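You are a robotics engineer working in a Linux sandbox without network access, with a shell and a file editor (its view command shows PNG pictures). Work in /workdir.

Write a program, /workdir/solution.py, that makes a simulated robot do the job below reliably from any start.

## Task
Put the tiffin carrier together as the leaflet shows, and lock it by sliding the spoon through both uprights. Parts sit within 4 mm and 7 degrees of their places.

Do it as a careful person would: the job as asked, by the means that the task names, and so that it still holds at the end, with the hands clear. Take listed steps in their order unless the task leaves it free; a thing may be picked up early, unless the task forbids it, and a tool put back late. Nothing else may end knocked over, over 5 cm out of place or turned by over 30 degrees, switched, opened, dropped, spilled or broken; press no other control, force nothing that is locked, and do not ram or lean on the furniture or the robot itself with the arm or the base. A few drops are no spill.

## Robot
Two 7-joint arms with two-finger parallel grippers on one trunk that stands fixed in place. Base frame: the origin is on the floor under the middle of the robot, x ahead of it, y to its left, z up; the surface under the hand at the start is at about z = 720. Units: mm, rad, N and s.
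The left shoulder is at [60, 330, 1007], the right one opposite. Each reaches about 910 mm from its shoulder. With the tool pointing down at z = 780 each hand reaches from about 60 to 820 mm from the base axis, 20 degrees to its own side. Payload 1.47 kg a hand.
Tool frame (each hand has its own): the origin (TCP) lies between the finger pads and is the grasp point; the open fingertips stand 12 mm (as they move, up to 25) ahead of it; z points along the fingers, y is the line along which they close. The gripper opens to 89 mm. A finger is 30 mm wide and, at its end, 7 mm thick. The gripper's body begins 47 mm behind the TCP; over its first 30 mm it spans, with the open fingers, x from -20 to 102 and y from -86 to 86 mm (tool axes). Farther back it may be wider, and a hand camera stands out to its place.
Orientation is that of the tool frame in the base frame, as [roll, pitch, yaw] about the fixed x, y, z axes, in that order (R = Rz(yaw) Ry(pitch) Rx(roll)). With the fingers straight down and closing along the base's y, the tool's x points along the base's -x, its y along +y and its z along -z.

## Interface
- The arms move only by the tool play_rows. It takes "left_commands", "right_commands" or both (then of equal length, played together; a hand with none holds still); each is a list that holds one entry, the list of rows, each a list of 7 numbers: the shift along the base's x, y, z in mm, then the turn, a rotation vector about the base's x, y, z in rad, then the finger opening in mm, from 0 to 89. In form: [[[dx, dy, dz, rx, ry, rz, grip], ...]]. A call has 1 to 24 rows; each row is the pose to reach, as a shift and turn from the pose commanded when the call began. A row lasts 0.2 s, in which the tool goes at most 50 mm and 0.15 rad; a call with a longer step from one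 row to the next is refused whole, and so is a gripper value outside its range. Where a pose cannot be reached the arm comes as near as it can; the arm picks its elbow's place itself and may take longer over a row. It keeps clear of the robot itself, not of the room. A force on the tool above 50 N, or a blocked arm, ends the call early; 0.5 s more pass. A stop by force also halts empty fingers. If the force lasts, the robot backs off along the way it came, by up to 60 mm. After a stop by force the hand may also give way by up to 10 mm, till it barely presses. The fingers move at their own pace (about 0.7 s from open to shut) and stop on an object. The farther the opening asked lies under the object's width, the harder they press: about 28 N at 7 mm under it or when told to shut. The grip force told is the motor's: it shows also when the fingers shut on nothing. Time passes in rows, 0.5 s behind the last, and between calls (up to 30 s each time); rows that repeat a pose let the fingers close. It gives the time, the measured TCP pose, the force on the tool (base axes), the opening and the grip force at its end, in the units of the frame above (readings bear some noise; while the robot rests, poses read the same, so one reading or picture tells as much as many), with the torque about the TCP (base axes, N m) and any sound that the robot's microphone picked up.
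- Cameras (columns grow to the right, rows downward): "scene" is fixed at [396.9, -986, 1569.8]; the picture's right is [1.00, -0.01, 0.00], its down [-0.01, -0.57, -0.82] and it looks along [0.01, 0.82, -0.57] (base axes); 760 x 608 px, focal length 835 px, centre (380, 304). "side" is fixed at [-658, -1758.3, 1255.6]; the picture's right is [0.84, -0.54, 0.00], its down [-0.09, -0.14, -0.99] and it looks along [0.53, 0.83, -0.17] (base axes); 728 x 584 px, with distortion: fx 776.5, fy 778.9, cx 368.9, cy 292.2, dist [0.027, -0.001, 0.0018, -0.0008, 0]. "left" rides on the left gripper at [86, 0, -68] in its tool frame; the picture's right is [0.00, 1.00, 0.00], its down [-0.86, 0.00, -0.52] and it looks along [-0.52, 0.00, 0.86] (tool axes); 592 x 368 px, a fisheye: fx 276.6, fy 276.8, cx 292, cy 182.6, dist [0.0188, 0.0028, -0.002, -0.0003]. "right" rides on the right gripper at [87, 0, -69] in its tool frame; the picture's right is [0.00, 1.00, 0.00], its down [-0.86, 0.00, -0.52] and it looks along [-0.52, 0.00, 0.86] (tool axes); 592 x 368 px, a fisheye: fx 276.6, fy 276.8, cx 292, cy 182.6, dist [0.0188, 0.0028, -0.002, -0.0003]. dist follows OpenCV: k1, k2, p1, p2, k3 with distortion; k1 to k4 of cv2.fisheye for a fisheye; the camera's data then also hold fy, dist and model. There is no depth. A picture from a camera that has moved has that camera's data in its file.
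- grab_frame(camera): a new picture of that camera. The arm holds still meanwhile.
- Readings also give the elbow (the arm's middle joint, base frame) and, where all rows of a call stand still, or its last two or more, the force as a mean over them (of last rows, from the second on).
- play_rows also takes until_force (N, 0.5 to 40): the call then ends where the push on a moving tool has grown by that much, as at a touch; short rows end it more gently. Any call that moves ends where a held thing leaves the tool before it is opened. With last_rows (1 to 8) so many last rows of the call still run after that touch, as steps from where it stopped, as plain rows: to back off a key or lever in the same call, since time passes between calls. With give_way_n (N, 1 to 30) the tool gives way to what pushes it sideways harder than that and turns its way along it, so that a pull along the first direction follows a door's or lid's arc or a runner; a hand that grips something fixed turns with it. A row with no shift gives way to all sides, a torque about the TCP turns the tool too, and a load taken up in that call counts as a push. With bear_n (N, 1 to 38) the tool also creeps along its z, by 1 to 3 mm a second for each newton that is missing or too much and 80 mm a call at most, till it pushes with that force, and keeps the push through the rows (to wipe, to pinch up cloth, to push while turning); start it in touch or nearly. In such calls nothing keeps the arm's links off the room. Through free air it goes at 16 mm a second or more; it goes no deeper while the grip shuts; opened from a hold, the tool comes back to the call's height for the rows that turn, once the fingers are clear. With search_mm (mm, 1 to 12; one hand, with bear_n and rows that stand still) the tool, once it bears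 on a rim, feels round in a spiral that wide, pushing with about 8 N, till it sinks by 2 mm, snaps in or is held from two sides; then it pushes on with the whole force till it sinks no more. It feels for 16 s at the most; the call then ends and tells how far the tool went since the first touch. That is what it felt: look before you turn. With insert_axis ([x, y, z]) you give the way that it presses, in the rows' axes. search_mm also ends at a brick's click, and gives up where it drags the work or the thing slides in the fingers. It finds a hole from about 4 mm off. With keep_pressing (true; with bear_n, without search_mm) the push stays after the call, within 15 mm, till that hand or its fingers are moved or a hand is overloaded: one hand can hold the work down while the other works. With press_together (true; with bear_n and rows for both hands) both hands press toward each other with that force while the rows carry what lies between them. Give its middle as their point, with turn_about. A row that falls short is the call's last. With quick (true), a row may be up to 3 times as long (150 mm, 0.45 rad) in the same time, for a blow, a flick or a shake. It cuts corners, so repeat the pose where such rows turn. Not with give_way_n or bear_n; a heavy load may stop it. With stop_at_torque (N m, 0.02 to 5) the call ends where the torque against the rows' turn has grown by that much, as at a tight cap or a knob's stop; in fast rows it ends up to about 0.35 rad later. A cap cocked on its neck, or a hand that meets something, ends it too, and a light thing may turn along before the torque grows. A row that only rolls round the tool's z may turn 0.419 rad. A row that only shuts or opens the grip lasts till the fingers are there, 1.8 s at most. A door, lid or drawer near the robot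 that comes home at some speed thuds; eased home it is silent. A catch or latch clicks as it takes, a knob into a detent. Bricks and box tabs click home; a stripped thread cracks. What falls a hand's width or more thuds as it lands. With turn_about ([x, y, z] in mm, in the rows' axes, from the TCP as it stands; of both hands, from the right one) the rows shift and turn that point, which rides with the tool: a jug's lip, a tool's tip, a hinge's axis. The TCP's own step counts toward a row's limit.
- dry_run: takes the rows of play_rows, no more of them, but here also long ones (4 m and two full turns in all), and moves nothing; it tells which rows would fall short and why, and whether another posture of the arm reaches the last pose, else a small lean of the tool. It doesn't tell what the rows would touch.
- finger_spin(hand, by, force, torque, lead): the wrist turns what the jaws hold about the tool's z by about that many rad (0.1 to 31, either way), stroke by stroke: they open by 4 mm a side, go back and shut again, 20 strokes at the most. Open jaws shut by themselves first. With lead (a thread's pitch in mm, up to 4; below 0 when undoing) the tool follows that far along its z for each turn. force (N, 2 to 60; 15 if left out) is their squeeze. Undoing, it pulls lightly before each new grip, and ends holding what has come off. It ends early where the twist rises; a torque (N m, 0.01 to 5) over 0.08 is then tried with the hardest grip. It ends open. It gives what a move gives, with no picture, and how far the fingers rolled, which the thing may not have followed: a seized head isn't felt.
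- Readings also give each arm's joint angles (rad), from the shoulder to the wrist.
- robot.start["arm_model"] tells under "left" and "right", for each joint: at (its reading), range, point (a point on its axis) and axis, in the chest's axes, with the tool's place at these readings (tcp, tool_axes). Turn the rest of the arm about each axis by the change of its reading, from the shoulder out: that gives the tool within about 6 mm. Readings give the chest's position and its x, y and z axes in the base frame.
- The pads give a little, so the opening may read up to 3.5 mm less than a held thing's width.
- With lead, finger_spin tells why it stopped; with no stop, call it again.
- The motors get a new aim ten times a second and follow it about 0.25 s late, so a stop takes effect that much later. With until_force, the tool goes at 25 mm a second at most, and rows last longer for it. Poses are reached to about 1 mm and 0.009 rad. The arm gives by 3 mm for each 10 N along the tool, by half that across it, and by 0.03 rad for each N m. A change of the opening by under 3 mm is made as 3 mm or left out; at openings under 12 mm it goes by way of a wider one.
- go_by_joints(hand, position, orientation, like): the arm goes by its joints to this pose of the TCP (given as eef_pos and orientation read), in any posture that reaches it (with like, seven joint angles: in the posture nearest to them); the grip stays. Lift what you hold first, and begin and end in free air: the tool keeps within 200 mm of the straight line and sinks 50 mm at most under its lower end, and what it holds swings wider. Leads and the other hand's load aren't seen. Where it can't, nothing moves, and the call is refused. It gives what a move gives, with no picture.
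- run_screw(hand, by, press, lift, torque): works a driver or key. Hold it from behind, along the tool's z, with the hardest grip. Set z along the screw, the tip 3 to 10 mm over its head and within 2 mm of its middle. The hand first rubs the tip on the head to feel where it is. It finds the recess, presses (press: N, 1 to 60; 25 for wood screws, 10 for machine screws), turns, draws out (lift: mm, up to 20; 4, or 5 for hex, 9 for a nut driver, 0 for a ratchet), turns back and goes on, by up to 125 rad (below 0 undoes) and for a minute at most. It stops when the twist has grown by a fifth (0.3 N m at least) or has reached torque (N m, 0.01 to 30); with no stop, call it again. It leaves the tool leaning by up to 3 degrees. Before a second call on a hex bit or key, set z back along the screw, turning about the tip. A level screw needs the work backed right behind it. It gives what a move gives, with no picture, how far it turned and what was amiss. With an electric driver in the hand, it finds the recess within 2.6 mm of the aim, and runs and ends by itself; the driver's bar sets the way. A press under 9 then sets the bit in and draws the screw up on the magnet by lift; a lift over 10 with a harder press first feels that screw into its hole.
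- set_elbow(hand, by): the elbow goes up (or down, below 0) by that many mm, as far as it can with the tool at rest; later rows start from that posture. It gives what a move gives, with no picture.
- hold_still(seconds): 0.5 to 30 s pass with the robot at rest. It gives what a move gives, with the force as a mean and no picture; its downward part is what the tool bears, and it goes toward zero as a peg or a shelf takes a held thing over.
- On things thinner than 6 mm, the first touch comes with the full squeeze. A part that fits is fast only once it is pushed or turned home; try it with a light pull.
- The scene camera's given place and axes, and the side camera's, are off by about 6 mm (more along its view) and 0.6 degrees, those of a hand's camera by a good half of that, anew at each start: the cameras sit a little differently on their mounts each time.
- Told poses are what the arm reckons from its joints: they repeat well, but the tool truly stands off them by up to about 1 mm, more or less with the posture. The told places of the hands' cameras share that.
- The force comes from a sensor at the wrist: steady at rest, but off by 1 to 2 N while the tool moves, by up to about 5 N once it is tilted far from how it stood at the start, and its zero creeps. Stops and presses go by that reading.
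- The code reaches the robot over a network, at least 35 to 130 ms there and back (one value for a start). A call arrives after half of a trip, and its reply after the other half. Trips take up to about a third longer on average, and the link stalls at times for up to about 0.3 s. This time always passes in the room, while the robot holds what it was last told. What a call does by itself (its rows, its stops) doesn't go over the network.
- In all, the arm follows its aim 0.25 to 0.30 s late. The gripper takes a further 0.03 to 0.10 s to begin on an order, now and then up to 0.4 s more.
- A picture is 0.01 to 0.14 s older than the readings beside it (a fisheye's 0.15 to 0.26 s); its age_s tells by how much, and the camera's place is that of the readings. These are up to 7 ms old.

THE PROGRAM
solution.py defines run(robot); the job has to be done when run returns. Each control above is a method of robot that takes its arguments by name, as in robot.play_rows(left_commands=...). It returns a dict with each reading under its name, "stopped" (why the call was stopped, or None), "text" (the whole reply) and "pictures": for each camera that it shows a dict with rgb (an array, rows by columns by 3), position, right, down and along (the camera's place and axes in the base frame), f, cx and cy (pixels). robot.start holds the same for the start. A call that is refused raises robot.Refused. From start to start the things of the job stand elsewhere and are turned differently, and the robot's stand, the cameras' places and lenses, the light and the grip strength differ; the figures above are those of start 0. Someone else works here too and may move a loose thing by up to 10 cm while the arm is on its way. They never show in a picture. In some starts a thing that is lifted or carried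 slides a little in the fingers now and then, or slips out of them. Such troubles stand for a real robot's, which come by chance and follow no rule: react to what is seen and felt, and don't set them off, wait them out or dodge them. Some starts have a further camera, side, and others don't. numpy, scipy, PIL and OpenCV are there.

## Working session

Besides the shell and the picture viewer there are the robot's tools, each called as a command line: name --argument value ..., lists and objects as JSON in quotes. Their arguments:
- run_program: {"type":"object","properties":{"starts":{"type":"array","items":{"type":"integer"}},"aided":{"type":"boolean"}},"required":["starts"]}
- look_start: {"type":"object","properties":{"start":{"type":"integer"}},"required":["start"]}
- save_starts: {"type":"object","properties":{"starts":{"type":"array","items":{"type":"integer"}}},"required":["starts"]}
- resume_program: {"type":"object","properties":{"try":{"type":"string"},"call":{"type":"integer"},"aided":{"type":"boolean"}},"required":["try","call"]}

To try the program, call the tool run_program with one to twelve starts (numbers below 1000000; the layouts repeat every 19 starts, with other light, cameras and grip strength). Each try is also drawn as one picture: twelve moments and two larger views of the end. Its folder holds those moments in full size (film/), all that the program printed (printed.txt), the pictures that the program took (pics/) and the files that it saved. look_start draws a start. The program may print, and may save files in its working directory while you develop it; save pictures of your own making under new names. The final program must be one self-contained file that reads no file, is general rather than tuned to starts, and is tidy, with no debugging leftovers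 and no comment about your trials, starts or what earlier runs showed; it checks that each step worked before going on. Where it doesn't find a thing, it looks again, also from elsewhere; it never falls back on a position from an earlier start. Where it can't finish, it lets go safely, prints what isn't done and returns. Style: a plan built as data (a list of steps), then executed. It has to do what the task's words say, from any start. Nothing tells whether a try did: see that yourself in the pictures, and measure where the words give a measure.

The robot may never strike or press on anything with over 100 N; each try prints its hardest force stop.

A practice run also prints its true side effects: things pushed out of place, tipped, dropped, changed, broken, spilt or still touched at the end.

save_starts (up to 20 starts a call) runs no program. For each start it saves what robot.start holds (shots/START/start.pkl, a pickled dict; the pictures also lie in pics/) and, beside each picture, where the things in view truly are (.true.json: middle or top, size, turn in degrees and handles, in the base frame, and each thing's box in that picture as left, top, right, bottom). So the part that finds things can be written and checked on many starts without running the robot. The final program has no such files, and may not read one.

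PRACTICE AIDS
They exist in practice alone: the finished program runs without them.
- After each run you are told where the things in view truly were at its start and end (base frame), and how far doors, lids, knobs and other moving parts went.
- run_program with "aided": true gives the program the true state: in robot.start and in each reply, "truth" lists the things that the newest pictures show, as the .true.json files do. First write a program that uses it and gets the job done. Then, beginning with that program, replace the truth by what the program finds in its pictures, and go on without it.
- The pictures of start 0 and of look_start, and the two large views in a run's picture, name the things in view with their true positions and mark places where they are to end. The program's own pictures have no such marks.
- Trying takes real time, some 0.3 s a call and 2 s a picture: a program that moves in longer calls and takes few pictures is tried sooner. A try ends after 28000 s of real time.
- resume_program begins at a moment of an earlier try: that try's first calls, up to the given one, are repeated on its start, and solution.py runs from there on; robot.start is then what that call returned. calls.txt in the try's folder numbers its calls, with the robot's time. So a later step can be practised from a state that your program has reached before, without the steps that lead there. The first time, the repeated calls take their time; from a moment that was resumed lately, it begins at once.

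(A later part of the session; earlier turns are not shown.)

```bash
cd /workdir && cp -r src /tmp/src_020 && awk '/STEP spoon/{f=1} f' runs/020_start128/log.txt | cut -c1-210 | head -150
```

```text
213 502s ######## STEP spoon
214 502s === grasp spoon left [77.3 0.0 6.0] [-0.15 -0.00 -0.99] [0.99 -0.00 -0.15] twin 0
215 509s    TRUE spoon at [580.0 251.0 744.0 -90.0 0.0] [741.0, 747.0] tool [579 174 1014] w 44.0
218 519s spot spoon [61] True 1:0.82[0.84 0.77]122 1:0.28[0.51 0.16]118 0:0.82[0.84 0.77]122 last 0.82[0.84 0.77]122 [579.4 250.3 745.6] -90.0 err [-0.6 -0.7 0.0] yaw 0.0 tilt 0.0/0
221 526s spot spoon [62] True  last 0.83[0.80 0.80]91 [579.7 251.1 745.6] -90.1 err [-0.3 0.1 0.0] yaw -0.1 tilt 0.0/0
224 530s    TRUE spoon in tool [-75.1 -0.1 19.4 0.4 0.0] [766.0, 772.0] tool [579 174 777] w 26.4
225 530s hold [63] spoon kept 0.82[0.80 0.79]72 slid 0.82[0.80 0.79]72 NEW [-75.1 0.7 17.4] [0.0 -8.5 0.6] w 26.4 err [-0.8 -0.3 0.4] yaw 0.3 tilt 0.4/0
229 542s hold [64] spoon kept 0.91[0.90 0.86]72 slid 0.92[0.90 0.87]72  [-75.1 0.7 17.4] [0.0 -8.5 0.6] w 26.4 err [-1.0 0.2 0.8] yaw -0.5 tilt 0.4/1
231 545s hold [65] spoon kept 0.89[0.86 0.85]72 slid 0.89[0.87 0.86]72  [-75.1 0.7 17.4] [0.0 -8.5 0.6] w 26.4 err [-1.0 0.1 1.2] yaw -0.5 tilt 0.4/1
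231 545s spot carrier [65] True 1:0.61[0.65 0.57]599 0:0.62[0.66 0.58]605 last 0.62[0.66 0.58]605 [370.7 111.6 720.1] 31.4 err [-1.3 1.6 0.1] yaw 0.4 tilt 0.0/0
231 545s spot carrier [64, 65] True  last 0.58[0.59 0.56]1320 [371.4 111.0 720.1] 31.5 err [-0.6 1.0 0.1] yaw 0.5 tilt 0.0/0
231 545s align 0.42[0.05 0.53]147 [371.7 110.8] 31.0 err [-0.3 0.7 0.1] yaw -0.0 tilt 0.0/0
232 561s play_rows stopped in row 6 (left hand): the held thing left the tool; the comman ['heard: thud'] [489.4 75.3 1014.0] F [-0.30 0.40 0.10] w 0.0
232 561s    TRUE spoon in tool [80.8 7.1 282.0 7.3 13.0] [715.0, 730.0] tool [489 75 1014] w 0.0
232 561s PRINT Setback: the spoon has left the fingers.
233 563s    TRUE spoon at [525.0 88.0 722.0 38.0 1.0] [717.0, 726.0] tool [489 75 1014] w 46.0
244 583s spot carrier [66, 67, 68, 69] True  last 0.57[0.62 0.52]2513 [371.3 110.8 720.1] 31.9 err [-0.7 0.8 0.1] yaw 0.9 tilt 0.0/0
244 583s align 0.37[0.17 0.50]330 [371.1 110.8] 31.7 err [-0.9 0.7 0.1] yaw 0.7 tilt 0.0/0
244 583s spot spoon [66, 67, 68, 69] True 1:0.33[0.25 0.42]405 1:0.74[0.69 0.77]366 3:0.15[0.16 0.13]477 5:0.75[0.70 0.78]366 0:0.09[0.06 0.12]459 last 0.09[0.06 0.12]459 [525.5 89.1 722.5] 37.7 err [0.5 1.1 -1
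248 607s spot spoon [70, 71] True 1:0.42[0.56 0.31]234 1:0.71[0.75 0.65]222 5:0.75[0.78 0.70]221 0:0.75[0.77 0.70]221 last 0.75[0.77 0.70]221 [525.2 88.3 723.2] 37.8 err [0.2 0.3 -0.4] yaw -0.2 tilt 0.1/1
248 607s === face up True 0.75[0.72 0.76]579 rim 4.5 err [0.2 0.3 -0.4] yaw -0.2 tilt 0.1/1
248 607s home spoon False [101.42 199.33 0.11] TRULY [119.8 -97.7 3.6] yaw 7 tilt 1
250 618s === grasp spoon right [-30.0 0.0 25.0] [0.00 -0.00 -1.00] [1.00 0.00 0.00] twin 0
254 633s spot spoon [72] True 1:0.45[0.46 0.39]166 1:0.80[0.76 0.80]165 0:0.83[0.77 0.85]164 last 0.83[0.77 0.85]164 [524.9 89.6 723.2] 38.1 err [-0.1 1.6 -0.4] yaw 0.1 tilt 1.0/1
257 639s spot spoon [73] True  last 0.81[0.73 0.84]168 [524.7 89.6 724.1] 38.1 err [-0.3 1.6 0.5] yaw 0.1 tilt 0.7/1
259 643s play_rows stopped in row 8 (right hand): the force on the tool changed by as muc [] [500.6 71.2 745.9] F [0.70 -0.10 1.00] w 24.0
262 648s    TRUE spoon in tool [29.2 1.2 24.1 -0.4 1.0] [741.0, 751.0] tool [501 71 770] w 8.0
263 648s hold [74] spoon kept 0.73[0.62 0.80]125 slid 0.73[0.63 0.80]127 NEW [30.0 -0.1 21.1] [0.0 -0.6 0.1] w 8.0 err [-0.2 1.5 1.4] yaw 0.5 tilt 1.0/1
263 648s === put down False [524.7 89.6 724.1]
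263 648s === meet False ('right', '[501 71 770]', 'z', '[0.01 -0.00 -1.00]', 'x', '[0.78 0.62 0.01]') ('left', '[300 560 1060]', 'z', '[0.00 0.00 -1.00]', 'x', '[0.17 -0.99 -0.00]')
263 648s === handed over False right err [-0.2 1.5 1.4] yaw 0.5 tilt 1.0/1
268 674s play_rows stopped in row 22 (right hand): the force on the tool changed by as mu [] [460.6 0.1 745.4] F [0.70 -0.60 1.20] w 8.0
268 674s let go [34.0 -115.5 4.4] TRULY [34.1 -116.1 3.6] yaw 59 tilt 1
269 676s    TRUE spoon at [461.0 28.0 722.0 90.0 1.0] [717.0, 726.0] tool [461 0 746] w 24.0
270 678s === put down True [459.9 30.0 748.9]
280 698s spot carrier [75, 76, 77, 78] True  last 0.56[0.62 0.51]1295 [371.2 111.8 720.1] 31.9 err [-0.8 1.8 0.1] yaw 0.9 tilt 0.0/0
280 698s align 0.44[0.28 0.49]219 [371.8 110.9] 31.2 err [-0.2 0.9 0.1] yaw 0.2 tilt 0.0/0
280 698s spot spoon [75, 76, 77, 78] True 1:0.41[0.40 0.38]118 1:0.64[0.65 0.62]463 3:0.21[0.20 0.18]179 5:0.66[0.66 0.64]465 0:0.34[0.35 0.31]496 last 0.34[0.35 0.31]496 [460.8 30.4 722.5] 89.8 err [-0.2 2.4 -
285 726s spot spoon [79, 80] True 1:0.39[0.45 0.31]243 1:0.65[0.68 0.59]226 5:0.69[0.75 0.61]228 0:0.69[0.74 0.61]227 last 0.69[0.74 0.61]227 [460.5 29.0 724.6] 89.7 err [-0.5 0.9 1.0] yaw -0.3 tilt 0.5/1
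285 726s === face up True 0.66[0.68 0.64]694 rim 5.5 err [-0.5 0.9 1.0] yaw -0.3 tilt 0.5/1
285 726s home spoon False [15.51 206.76 1.02] TRULY [34.1 -116.1 3.6] yaw 59 tilt 1
287 736s === grasp spoon right [-30.0 -0.0 25.0] [0.00 0.00 -1.00] [-1.00 0.00 0.00] twin 0
292 753s spot spoon [81] True 1:0.42[0.39 0.42]185 1:0.61[0.60 0.57]164 0:0.65[0.62 0.63]167 last 0.65[0.62 0.63]167 [460.7 27.3 725.1] 89.9 err [-0.3 -0.7 1.5] yaw -0.1 tilt 0.4/1
295 760s spot spoon [82] True  last 0.76[0.71 0.77]171 [460.7 27.2 724.6] 89.8 err [-0.3 -0.7 1.0] yaw -0.2 tilt 0.7/1
297 764s play_rows stopped in row 11 (right hand): the force on the tool changed by as mu [] [460.5 -3.2 744.4] F [1.00 -0.50 0.70] w 24.0
300 769s    TRUE spoon in tool [-30.5 -0.1 22.9 179.4 1.0] [741.0, 751.0] tool [461 -3 769] w 8.0
301 769s hold [83] spoon kept 0.49[0.63 0.00]102 slid 0.50[0.64 0.00]106 NEW [-30.9 0.0 19.8] [-2.8 -0.0 -180.0] w 8.0 err [-0.2 0.4 1.5] yaw 0.6 tilt 2.3/1
301 769s === put down False [460.7 27.2 724.6]
304 774s    TRUE spoon in tool [-30.0 0.1 23.1 -180.0 1.0] [1082.0, 1091.0] tool [480 -180 1111] w 8.0
305 779s    TRUE spoon in tool [-141.5 124.9 129.1 27.1 1.0] [1082.0, 1091.0] tool [451 64 1160] w 88.8
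306 781s    TRUE spoon in tool [-71.9 -0.2 135.1 -0.2 1.0] [1082.0, 1091.0] tool [480 -30 1181] w 88.8
306 781s === meet True ('right', '[480 -180 1111]', 'z', '[-0.00 -0.03 -1.00]', 'x', '[-0.00 -1.00 0.03]') ('left', '[480 -30 1181]', 'z', '[-0.00 -0.41 -0.91]', 'x', '[-0.00 0.91 -0.41]')
308 781s hold [84, 85] spoon kept 0.73[0.66 0.77]180 slid 0.73[0.67 0.77]189 NEW [-30.1 0.4 20.5] [0.2 0.0 -179.7] w 8.0 err [-0.3 0.2 1.1] yaw 0.3 tilt 1.6/1
309 786s    TRUE spoon in tool [-71.7 1.1 88.9 -0.2 1.0] [1082.0, 1091.0] tool [479 -48 1136] w 45.6
311 786s hold [86, 87] spoon kept 0.70[0.63 0.74]174 slid 0.70[0.64 0.74]176 NEW [-30.9 0.5 21.6] [-1.1 -0.0 -179.6] w 8.0 err [-0.4 0.9 -0.0] yaw 0.4 tilt 0.8/1
312 790s    TRUE spoon in tool [-72.6 1.4 43.3 -0.3 1.0] [1082.0, 1091.0] tool [478 -67 1095] w 45.6
314 792s    TRUE spoon in tool [-29.8 0.5 23.8 179.9 1.0] [1082.0, 1091.0] tool [480 -180 1111] w 24.0
315 795s    TRUE spoon in tool [-29.3 -0.3 93.9 179.9 1.0] [1082.0, 1091.0] tool [479 -178 1181] w 24.0
316 800s    TRUE spoon in tool [388.0 59.8 -20.5 17.2 1.0] [1082.0, 1090.0] tool [308 -504 1065] w 24.0
317 802s    TRUE spoon in tool [393.7 113.7 -28.7 9.8 1.0] [1082.0, 1090.0] tool [300 -520 1059] w 24.0
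318 802s hold [88] spoon kept 0.53[0.43 0.58]63 slid 0.54[0.44 0.59]63 NEW [-72.6 -0.0 41.9] [-0.0 -24.5 -0.2] w 26.8 err [-0.1 0.6 0.9] yaw -0.1 tilt 0.8/1
318 802s === handed over True left err [-0.1 0.6 0.9] yaw -0.1 tilt 0.8/1
319 804s    TRUE spoon in tool [-72.2 0.1 44.3 -0.3 1.0] [1082.0, 1090.0] tool [479 -67 1095] w 26.8
320 804s hold [89] spoon kept 0.53[0.43 0.59]63 slid 0.54[0.44 0.59]63  [-72.6 -0.0 41.9] [-0.0 -24.5 -0.2] w 26.8 err [-0.1 0.6 0.8] yaw -0.1 tilt 0.8/1
323 810s hold [90] spoon kept 0.74[0.66 0.75]64 slid 0.75[0.68 0.77]63  [-72.6 -0.0 41.9] [-0.0 -24.5 -0.2] w 26.8 err [0.1 0.7 0.9] yaw 0.2 tilt 0.3/0
324 814s    TRUE spoon in tool [-70.5 0.6 45.6 -0.6 5.0] [994.0, 1010.0] tool [331 210 1014] w 26.4
325 814s hold [91] spoon kept 0.37[0.37 0.30]62 slid 0.81[0.69 0.87]55 NEW [-74.7 -0.2 45.4] [-0.1 -26.4 -0.3] w 26.4 err [-3.6 -1.3 0.4] yaw 0.1 tilt 1.7/5
325 814s spot carrier [91] True 1:0.60[0.65 0.55]673 0:0.61[0.66 0.57]672 last 0.61[0.66 0.57]672 [371.6 110.7 720.1] 31.7 err [-0.4 0.6 0.1] yaw 0.7 tilt 0.0/0
325 814s spot carrier [90, 91] True  last 0.60[0.61 0.58]1349 [371.4 110.9 720.1] 31.6 err [-0.6 0.8 0.1] yaw 0.6 tilt 0.0/0
325 814s align 0.47[0.00 0.57]183 [371.5 110.9] 31.0 err [-0.5 0.9 0.1] yaw 0.0 tilt 0.0/0
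326 832s    TRUE spoon in tool [-70.2 1.0 46.6 -0.5 10.0] [995.0, 1011.0] tool [603 250 1014] w 26.4
330 844s    TRUE spoon in tool [-69.2 -260.0 203.0 80.7 10.0] [887.0, 903.0] tool [442 -88 1033] w 88.8
331 845s    TRUE spoon in tool [-80.3 -185.9 218.8 93.4 10.0] [887.0, 903.0] tool [456 -49 1030] w 88.8
332 845s watcher [455.8 -48.1 1030.1] -62 0.58[0.69 0.50]663 [0.4 0.2 0.3 -0.0 -0.0 0.0]
334 845s hold [93, 94] spoon kept 0.47[0.56 0.37]146 slid 0.75[0.71 0.75]139 NEW [-71.0 0.2 44.1] [-0.0 -28.2 -0.2] w 26.4 err [-0.1 0.3 0.9] yaw 0.2 tilt 1.8/10
334 845s check [93, 94] 0.59[0.63 0.55]1010 [-0.0 -0.1]
334 845s align 0.41[0.24 0.60]317 [371.5 110.7] 31.0 err [-0.5 0.7 0.1] yaw -0.0 tilt 0.0/0
335 850s    TRUE spoon in tool [-69.8 1.4 47.0 0.2 10.0] [890.0, 901.0] tool [600 248 904] w 26.0
336 851s hold_still  [] [600.2 248.1 903.8] F [-0.50 0.30 -0.40] w 26.0
338 856s hold_still  [] [583.2 237.6 904.2] F [-0.50 0.20 -0.30] w 26.0
340 856s hold [95, 96] spoon kept 0.49[0.63 0.36]140 slid 0.68[0.66 0.66]141 NEW [-71.1 0.2 44.7] [-0.0 -28.4 -0.0] w 26.0 err [-0.6 0.4 0.5] yaw -0.3 tilt 0.4/10
340 856s check [95, 96] 0.58[0.62 0.54]1019 [-0.1 -0.0]
340 856s align 0.43[0.29 0.62]438 [371.5 110.7] 31.0 err [-0.5 0.7 0.1] yaw -0.0 tilt 0.0/0
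341 860s hold_still  [] [583.2 237.6 904.2] F [-0.50 0.20 -0.30] w 26.0
343 864s hold_still  [] [572.9 231.5 903.9] F [-0.50 0.20 -0.30] w 26.0
345 864s hold [97, 98] spoon kept 0.39[0.60 0.26]141 slid 0.67[0.65 0.65]138 NEW [-70.8 0.2 44.4] [-0.0 -28.4 -0.0] w 26.0 err [0.4 0.5 0.9] yaw -0.1 tilt 0.1/10
345 864s check [97, 98] 0.59[0.64 0.55]1022 [0.0 -0.0]
349 872s hold [99, 100] spoon kept 0.45[0.57 0.34]148 slid 0.57[0.58 0.52]92 NEW [-66.0 -12.4 48.9] [-3.0 -32.2 -10.3] w 26.0 err [-4.3 12.7 -5.6] yaw -9.1 tilt 6.6/10
349 872s check [99, 100] 0.56[0.59 0.53]1223 [-0.1 -0.4]
350 880s    TRUE spoon in tool [-70.0 1.3 47.0 -2.8 7.0] [891.0, 909.0] tool [480 176 904] w 26.0
352 883s hold_still  [] [479.3 175.6 903.7] F [-1.30 0.80 -0.30] w 26.0
354 887s hold_still  [] [470.5 169.8 903.4] F [-0.80 1.40 -0.40] w 26.0
356 887s hold [101, 102] spoon kept 0.48[0.40 0.53]134 slid 0.62[0.57 0.61]78 NEW [-56.3 -14.7 60.9] [-3.9 -41.4 -10.2] w 26.0 err [-8.4 15.5 -19.3] yaw -9.1 tilt 9.1/6
356 887s check_carrier raised ['0.21[0.19 0.22]1180']
356 887s PRINT Setback: the carrier has moved.
357 894s    TRUE spoon in tool [-67.4 0.7 50.6 -3.4 6.0] [892.0, 902.0] tool [563 226 904] w 26.0
360 905s    TRUE spoon in tool [707.0 -50.1 11.5 -27.7 6.0] [1002.0, 1012.0] tool [313 -480 1057] w 88.8
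361 906s    TRUE spoon in tool [742.1 106.5 50.9 -40.0 6.0] [1002.0, 1012.0] tool [300 -520 1060] w 88.8
362 906s hold [103] spoon kept 0.00[0.02 0.23]24 slid 0.60[0.60 0.46]32 NEW [-58.0 -16.7 59.1] [-4.9 -39.6 -13.5] w 26.0 err [-9.5 16.6 -12.3] yaw -11.5 tilt 7.6/6
363 908s    TRUE spoon in tool [-67.4 1.1 50.2 -3.7 6.0] [1002.0, 1012.0] tool [598 246 1014] w 26.0
365 918s    TRUE spoon in tool [-67.3 0.8 50.6 -6.2 7.0] [1003.0, 1032.0] tool [410 64 1014] w 26.0
366 918s hold [104] spoon kept 0.37[0.46 0.23]32 slid 0.53[0.37 0.51]31 NEW [-57.7 -16.5 59.5] [-4.8 -40.8 -12.9] w 26.0 err [11.4 -15.5 -11.8] yaw -11.4 tilt 1.3/7
368 921s hold [105] spoon kept 0.00[0.06 0.36]25 slid 0.39[0.45 0.25]32 NEW [-55.7 -17.0 56.9] [-4.6 -38.3 -13.1] w 26.0 err [9.2 -17.5 -11.5] yaw -11.5 tilt 1.3/7
368 921s spot carrier [105] True 1:0.52[0.60 0.44]478 0:0.12[0.13 0.10]438 last 0.12[0.13 0.10]438 [386.5 107.1 720.0] 15.6 err [1.5 1.1 -0.0] yaw -0.4 tilt 0.0/0
368 921s spot carrier [104, 105] True  last 0.52[0.58 0.46]1068 [385.5 107.1 720.0] 15.4 err [0.5 1.1 0.0] yaw -0.6 tilt 0.0/0
368 921s PRINT Setback: the carrier is not where it was.
370 938s hold [106] spoon kept 0.31[0.34 0.19]32 slid 0.52[0.48 0.39]31 NEW [-54.6 -26.3 55.5] [-7.2 -36.1 -21.8] w 26.0 err [14.1 -25.4 -9.5] yaw -18.7 tilt 6.1/7
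372 944s    TRUE spoon in tool [-67.7 0.0 50.9 -8.0 3.0] [1004.0, 1018.0] tool [269 217 1014] w 26.0
373 944s hold [107] spoon kept 0.45[0.36 0.34]30 slid 0.46[0.38 0.35]30  [-54.6 -26.3 55.5] [-7.2 -36.1 -21.8] w 26.0 err [9.0 -27.9 -6.5] yaw -19.5 tilt 0.2/3
375 948s hold [108] spoon kept 0.39[0.32 0.27]30 slid 0.43[0.49 0.32]43  [-54.6 -26.3 55.5] [-7.2 -36.1 -21.8] w 26.0 err [9.7 -28.1 -6.2] yaw -19.5 tilt 0.1/2
375 948s spot carrier [108] True 1:0.55[0.55 0.54]589 0:0.60[0.63 0.56]586 last 0.60[0.63 0.56]586 [384.6 108.5 720.0] 14.6 err [-0.4 2.5 0.0] yaw -1.4 tilt 0.0/0
375 948s spot carrier [107, 108] True  last 0.57[0.59 0.55]1085 [384.7 107.2 720.0] 15.3 err [-0.3 1.2 0.0] yaw -0.7 tilt 0.0/0
375 948s align 0.56[0.41 0.65]142 [384.9 106.9] 15.8 err [-0.1 0.9 0.0] yaw -0.2 tilt 0.0/0
380 976s    TRUE spoon in tool [-188.9 57.4 262.9 -90.5 2.0] [897.0, 908.0] tool [419 -122 1034] w 88.8
381 978s    TRUE spoon in tool [-102.2 184.0 224.2 -71.1 2.0] [897.0, 908.0] tool [436 -66 1030] w 88.8
382 978s watcher [436.0 -65.7 1030.0] -74 0.57[0.67 0.50]662 [0.1 -0.9 -0.3 -0.0 -0.0 -0.0]
384 978s hold [110, 111] spoon kept 0.22[0.14 0.36]116 slid 0.44[0.52 0.34]127 NEW [-69.9 -23.9 48.8] [-5.1 -28.1 -20.0] w 26.0 err [14.1 -18.3 6.9] yaw -17.2 tilt 8.1/2
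384 978s check [110, 111] 0.58[0.65 0.52]908 [0.1 -0.2]
384 978s align 0.61[0.56 0.63]226 [385.1 106.9] 15.9 err [0.1 0.9 0.1] yaw -0.1 tilt 0.0/0
385 986s    TRUE spoon in tool [-67.6 1.1 51.4 -5.3 6.0] [879.0, 904.0] tool [125 30 906] w 26.0
386 987s hold_still  [] [125.1 30.2 906.0] F [-0.30 0.20 0.00] w 26.0
388 992s hold_still  [] [143.3 35.8 905.9] F [-0.30 0.10 0.10] w 26.0
390 992s hold [112, 113] spoon kept 0.38[0.42 0.32]130 slid 0.50[0.57 0.40]125 NEW [-70.3 -25.6 45.1] [-4.4 -26.0 -18.8] w 26.0 err [14.0 -20.4 10.0] yaw -16.7 tilt 2.1/7
390 992s check [112, 113] 0.58[0.65 0.52]825 [0.1 -0.1]
390 992s align 0.62[0.58 0.64]280 [385.2 106.9] 16.0 err [0.2 0.9 0.1] yaw 0.0 tilt 0.0/0
391 996s    TRUE spoon in tool [-66.9 1.5 51.1 -4.4 9.0] [872.0, 904.0] tool [144 38 906] w 26.0
392 997s hold_still  [] [143.8 38.4 905.7] F [-0.20 0.00 -0.10] w 26.0
394 1002s hold_still  [] [156.5 42.0 905.5] F [-0.20 0.10 0.00] w 26.0
396 1002s hold [114, 115] spoon kept 0.54[0.61 0.45]123 slid 0.55[0.61 0.47]124 NEW [-69.8 -25.8 43.8] [-4.5 -25.6 -19.4] w 26.0 err [13.6 -21.3 9.8] yaw -17.3 tilt 0.7/9
396 1002s check [114, 115] 0.58[0.65 0.51]826 [-0.1 -0.0]
401 1011s hold [116, 117] spoon kept 0.39[0.36 0.38]135 slid 0.44[0.38 0.47]123 NEW [-73.3 -20.6 46.6] [-3.4 -28.2 -13.5] w 26.0 err [14.2 -14.4 8.8] yaw -11.4 tilt 3.7/9
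401 1011s check [116, 117] 0.56[0.62 0.52]996 [0.0 -0.1]
403 1018s hold_still  [] [257.7 72.9 903.2] F [-0.30 0.60 0.10] w 26.0
405 1022s hold_still  [] [267.8 76.6 903.2] F [-0.50 0.60 0.00] w 26.0
407 1022s hold [118, 119] spoon kept 0.43[0.41 0.41]130 slid 0.45[0.43 0.43]132 NEW [-71.6 -19.1 45.6] [-3.0 -28.6 -11.8] w 26.0 err [10.6 -16.4 8.3] yaw -10.1 tilt 1.0/9
407 1022s check [118, 119] 0.53[0.56 0.50]1040 [0.3 -0.8]
409 1028s hold_still  [] [270.2 77.8 902.9] F [-0.80 0.70 0.00] w 26.0
411 1031s hold_still  [] [278.6 79.9 902.7] F [-0.30 0.20 0.10] w 26.0
413 1031s hold [120, 121] spoon kept 0.43[0.36 0.47]132 slid 0.63[0.55 0.68]91 NEW [-69.3 -5.1 49.2] [-0.7 -32.1 -2.6] w 26.0 err [3.5 -4.6 2.0] yaw -2.7 tilt 5.7/9
413 1031s check_carrier raised ['0.39[0.53 0.30]1096']
413 1031s PRINT Setback: the carrier has moved.
417 1050s    TRUE spoon in tool [448.3 -305.3 21.6 145.9 9.0] [986.0, 1013.0] tool [317 -463 1056] w 88.8
418 1052s    TRUE spoon in tool [579.5 -136.7 57.6 126.9 9.0] [986.0, 1013.0] tool [300 -520 1060] w 88.8
419 1052s look raised ['0.10[0.01 0.16]47', '0.28[0.24 0.18]34', '0.00[0.00 0.35]21', '0.00[0.08 0.42]20']
420 1058s    TRUE spoon in tool [-61.0 0.2 62.3 -1.8 88.0] [930.0, 1041.0] tool [364 137 1030] w 5.6
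420 1058s put_down raised []
420 1058s take_stock raised []
420 1058s PRINT Setback: the spoon has left the fingers.
421 1059s play_rows  ['heard: thud'] [363.4 136.6 1030.1] F [-0.20 0.20 -0.10] w 46.0
421 1059s    TRUE spoon at [326.0 185.0 723.0 -5.0 180.0] [720.0, 726.0] tool [363 137 1030] w 46.0
```

```bash
cd /workdir && cat dev/rv.py; awk '/STEP spoon/{f=1} f' runs/020_start124/log.txt | cut -c1-210 | head -90
```

```text
import sys; sys.path.insert(0,'/workdir/dev')
from off import *
class Run:
    def __init__(s,name):
        d=glob.glob(f'/workdir/runs/{name}*')[0] if not name.startswith('/') else name
        if glob.glob(f'/workdir/runs/{name}'): d=f'/workdir/runs/{name}'
        s.start,s.rec=pickle.load(open(d+'/views.pkl','rb')); s.hands={k:Hand(Fake(s.start),k) for k in ('left','right')}; s.parts=make_parts()
        for r in s.rec: s.hands[r['hand']].mount=r['mount']
    def view(s,i):
        r=s.rec[i]; h=s.hands[r['hand']]; h.tool=r['tool']; h.opening=r['opening']; h.held=s.parts.get(r['held']); h.hold=r['hold']
        return View(h,cv2.imdecode(r['jpg'],1))
    def true(s,i,name):
        key=name.split()[0]; t=[t for t in s.rec[i]['truth'] if key in t['name']][0]
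        dz={'spoon':-1.6,'lid':13,'handle':36.3,'frame':99,'deep tin':31,'medium tin':26,'shallow tin':21}[name]
        return level(np.array(t['centre'])-dz*UP,np.radians(t['yaw']))
    def items(s,i):
        r=s.rec[i]; it=[(s.parts[k].shape,T) for k,T in r['loose'].items() if T is not None and k!=r['held']]
        if r['carrier'] is not None: it.append((s.parts['frame'].shape,r['carrier']))
        if r['held']: it.append((s.parts[r['held']].shape,r['tool']@s.rec[min(i+1,len(s.rec)-1)]['hold']))
        return it
if __name__=='__main__':
    R=Run(sys.argv[1]); sc=int(sys.argv[2]); ids=list(map(int,sys.argv[3:]))
    mont([lab(draw(R.view(i),R.items(i) if sc>0 else [],abs(sc),lambda v:v.own),i) for i in ids],max(1,3//abs(sc)+(abs(sc)==2)))
218 493s ######## STEP spoon
219 493s === grasp spoon left [77.3 0.0 6.0] [-0.15 -0.00 -0.99] [0.99 -0.00 -0.15] twin 0
220 499s    TRUE spoon at [630.0 251.0 744.0 -90.0 0.0] [741.0, 747.0] tool [630 174 1014] w 47.2
223 508s spot spoon [64] True 1:0.82[0.83 0.79]124 1:0.37[0.50 0.27]125 0:0.82[0.83 0.79]124 last 0.82[0.83 0.79]124 [630.0 251.4 745.6] -89.9 err [0.0 0.4 0.0] yaw 0.1 tilt 0.0/0
226 514s spot spoon [65] True  last 0.83[0.85 0.76]84 [630.0 251.9 745.6] -89.9 err [0.0 0.9 0.0] yaw 0.1 tilt 0.0/0
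229 519s    TRUE spoon in tool [-75.4 0.9 19.3 -0.3 1.0] [765.0, 772.0] tool [630 175 777] w 27.5
230 519s hold [66] spoon kept 0.79[0.78 0.74]75 slid 0.79[0.78 0.75]75 NEW [-75.4 0.2 17.1] [0.0 -8.1 0.2] w 27.5 err [0.7 -0.3 0.6] yaw 0.5 tilt 0.5/1
232 528s    TRUE spoon in tool [-74.0 -0.0 21.4 -0.1 5.0] [995.0, 1012.0] tool [414 264 1014] w 27.5
233 528s hold [67] spoon kept 0.60[0.66 0.50]75 slid 0.63[0.64 0.57]83  [-75.4 0.2 17.1] [0.0 -8.1 0.2] w 27.5 err [-0.8 -0.1 2.8] yaw 0.3 tilt 0.3/5
234 531s    TRUE spoon in tool [-73.9 0.2 21.5 -0.1 8.0] [993.0, 1014.0] tool [344 0 1014] w 27.2
235 531s hold [68] spoon kept 0.44[0.85 0.26]74 slid 0.88[0.87 0.84]81 NEW [-75.0 0.2 19.1] [0.0 -10.9 0.3] w 27.2 err [-0.6 0.2 0.8] yaw 0.3 tilt 2.9/8
235 531s spot carrier [68] True 1:0.61[0.68 0.55]632 0:0.61[0.69 0.55]638 last 0.61[0.69 0.55]638 [426.7 145.6 720.0] 167.2 err [-0.3 1.6 0.0] yaw 0.2 tilt 0.0/0
235 531s spot carrier [67, 68] True  last 0.59[0.64 0.54]1256 [426.9 145.0 720.1] 167.1 err [-0.1 1.0 0.1] yaw 0.1 tilt 0.0/0
235 531s align 0.46[0.00 0.54]125 [427.0 144.3] 166.8 err [-0.0 0.3 0.1] yaw -0.2 tilt 0.0/0
237 551s play_rows  ['left hand out of reach, approached as far as the arm can: row 20 (row 20: the arm is stret'] [666.8 89.4 929.5] F [0.10 0.20 -0.20] w 27.2
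237 551s PRINT Setback: the left arm did not get there (out of reach).
238 552s play_rows  ['left hand out of reach, approached as far as the arm can: row 1 (row 1: the arm is stretch'] [666.6 90.1 928.9] F [0.10 0.30 0.10] w 27.2
238 552s take_stock raised []
238 552s PRINT Setback: the left arm did not get there (out of reach).
239 553s play_rows  ['left hand out of reach, approached as far as the arm can: row 1 (row 1: the arm is stretch'] [667.6 89.8 928.8] F [0.10 -0.10 -0.10] w 27.2
239 553s take_stock raised []
239 553s PRINT Setback: the left arm did not get there (out of reach).
240 554s play_rows  ['left hand out of reach, approached as far as the arm can: row 1 (row 1: the arm is stretch'] [668.1 90.2 927.9] F [0.20 0.20 -0.40] w 27.2
240 554s take_stock raised []
240 554s PRINT Setback: the left arm did not get there (out of reach).
241 555s play_rows  ['left hand out of reach, approached as far as the arm can: row 1 (row 1: the arm is stretch'] [668.2 90.0 928.0] F [0.10 0.20 -0.10] w 27.2
241 555s take_stock raised []
241 555s PRINT Setback: the left arm did not get there (out of reach).
242 556s play_rows  ['left hand out of reach, approached as far as the arm can: row 1 (row 1: the arm is stretch'] [668.3 89.9 927.8] F [0.00 0.10 0.10] w 27.2
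242 556s take_stock raised []
242 556s PRINT Setback: the left arm did not get there (out of reach).
243 556s play_rows  ['left hand out of reach, approached as far as the arm can: row 1 (row 1: the arm is stretch'] [668.3 89.9 927.9] F [-0.10 0.10 0.00] w 27.2
243 556s take_stock raised []
243 556s PRINT Setback: the left arm did not get there (out of reach).
244 557s play_rows  ['left hand out of reach, approached as far as the arm can: row 1 (row 1: the arm is stretch'] [669.8 90.3 926.8] F [-0.20 0.30 -0.10] w 27.2
244 557s take_stock raised []
244 557s PRINT Setback: the left arm did not get there (out of reach).
245 558s play_rows  ['left hand out of reach, approached as far as the arm can: row 1 (row 1: the arm is stretch'] [669.8 90.3 926.7] F [0.00 0.20 -0.10] w 27.2
245 558s take_stock raised []
245 558s PRINT Setback: the left arm did not get there (out of reach).
246 559s play_rows  ['left hand out of reach, approached as far as the arm can: row 1 (row 1: the arm is stretch'] [669.8 90.2 926.7] F [-0.10 0.20 -0.20] w 27.2
246 559s take_stock raised []
246 559s PRINT Setback: the left arm did not get there (out of reach).
247 560s play_rows  ['left hand out of reach, approached as far as the arm can: row 1 (row 1: the arm is stretch'] [671.1 89.3 926.8] F [-0.10 0.30 -0.10] w 27.2
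247 560s take_stock raised []
247 560s PRINT Setback: the left arm did not get there (out of reach).
248 560s play_rows  ['left hand out of reach, approached as far as the arm can: row 1 (row 1: the arm is stretch'] [670.8 89.6 926.1] F [-0.10 0.40 -0.10] w 27.2
248 560s take_stock raised []
248 560s PRINT Setback: the left arm did not get there (out of reach).
249 561s play_rows  ['left hand out of reach, approached as far as the arm can: row 1 (row 1: the arm is stretch'] [671.1 89.8 925.0] F [0.00 -0.30 -0.30] w 27.2
249 561s take_stock raised []
249 561s PRINT Setback: the left arm did not get there (out of reach).
250 562s play_rows  ['left hand out of reach, approached as far as the arm can: row 1 (row 1: the arm is stretch'] [672.5 89.8 924.6] F [0.30 0.20 -0.60] w 27.2
250 562s take_stock raised []
250 562s PRINT Setback: the left arm did not get there (out of reach).
251 563s play_rows  ['left hand out of reach, approached as far as the arm can: row 1 (row 1: the arm is stretch'] [672.9 89.6 924.3] F [0.00 0.30 -0.50] w 27.2
251 563s take_stock raised []
251 563s PRINT Setback: the left arm did not get there (out of reach).
252 564s play_rows  ['left hand out of reach, approached as far as the arm can: row 1 (row 1: the arm is stretch'] [673.0 89.4 924.6] F [0.20 0.30 0.00] w 27.2
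252 564s take_stock raised []
252 564s PRINT Setback: the left arm did not get there (out of reach).
253 565s play_rows  ['left hand out of reach, approached as far as the arm can: row 1 (row 1: the arm is stretch'] [673.0 89.4 924.6] F [0.20 0.10 0.00] w 27.2
253 565s take_stock raised []
253 565s PRINT Setback: the left arm did not get there (out of reach).
254 566s play_rows  ['left hand out of reach, approached as far as the arm can: row 1 (row 1: the arm is stretch'] [674.3 90.0 923.8] F [0.00 0.00 0.00] w 27.2
254 566s take_stock raised []
254 566s PRINT Setback: the left arm did not get there (out of reach).
255 568s play_rows  ['left hand out of reach, approached as far as the arm can: row 2 (row 2: the arm is stretch'] [674.4 90.0 923.4] F [0.00 0.40 0.10] w 27.2
255 568s take_stock raised []
255 568s PRINT Setback: the left arm did not get there (out of reach).
256 569s play_rows  ['left hand out of reach, approached as far as the arm can: row 1 (row 1: the arm is stretch'] [674.4 89.9 923.6] F [0.10 0.30 0.10] w 27.2
256 569s take_stock raised []
256 569s PRINT Setback: the left arm did not get there (out of reach).
257 570s play_rows  ['left hand out of reach, approached as far as the arm can: row 1 (row 1: the arm is stretch'] [675.3 89.9 922.8] F [0.00 0.40 -0.20] w 27.2
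257 570s take_stock raised []
257 570s PRINT Setback: the left arm did not get there (out of reach).
258 570s play_rows  ['left hand out of reach, approached as far as the arm can: row 2 (row 2: the arm is stretch'] [676.1 90.4 922.4] F [-0.40 0.20 -0.10] w 27.2
258 570s take_stock raised []
258 570s PRINT Setback: the left arm did not get there (out of reach).
259 572s play_rows  ['left hand out of reach, approached as far as the arm can: row 2 (row 2: the arm is stretch'] [677.5 89.9 922.1] F [-0.30 0.00 -0.30] w 27.2
259 572s take_stock raised []
259 572s PRINT Setback: the left arm did not get there (out of reach).
260 572s play_rows  ['left hand out of reach, approached as far as the arm can: row 1 (row 1: the arm is stretch'] [677.4 89.9 922.2] F [-0.20 0.30 -0.10] w 27.2
260 572s take_stock raised []
260 572s PRINT Setback: the left arm did not get there (out of reach).
261 573s play_rows  ['left hand out of reach, approached as far as the arm can: row 1 (row 1: the arm is stretch'] [677.5 90.0 921.3] F [0.00 0.40 0.00] w 27.2
261 573s take_stock raised []
261 573s PRINT Setback: the left arm did not get there (out of reach).
262 574s play_rows  ['left hand out of reach, approached as far as the arm can: row 2 (row 2: the arm is stretch'] [678.8 90.5 920.7] F [-0.10 0.30 0.00] w 27.2
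262 574s take_stock raised []
```

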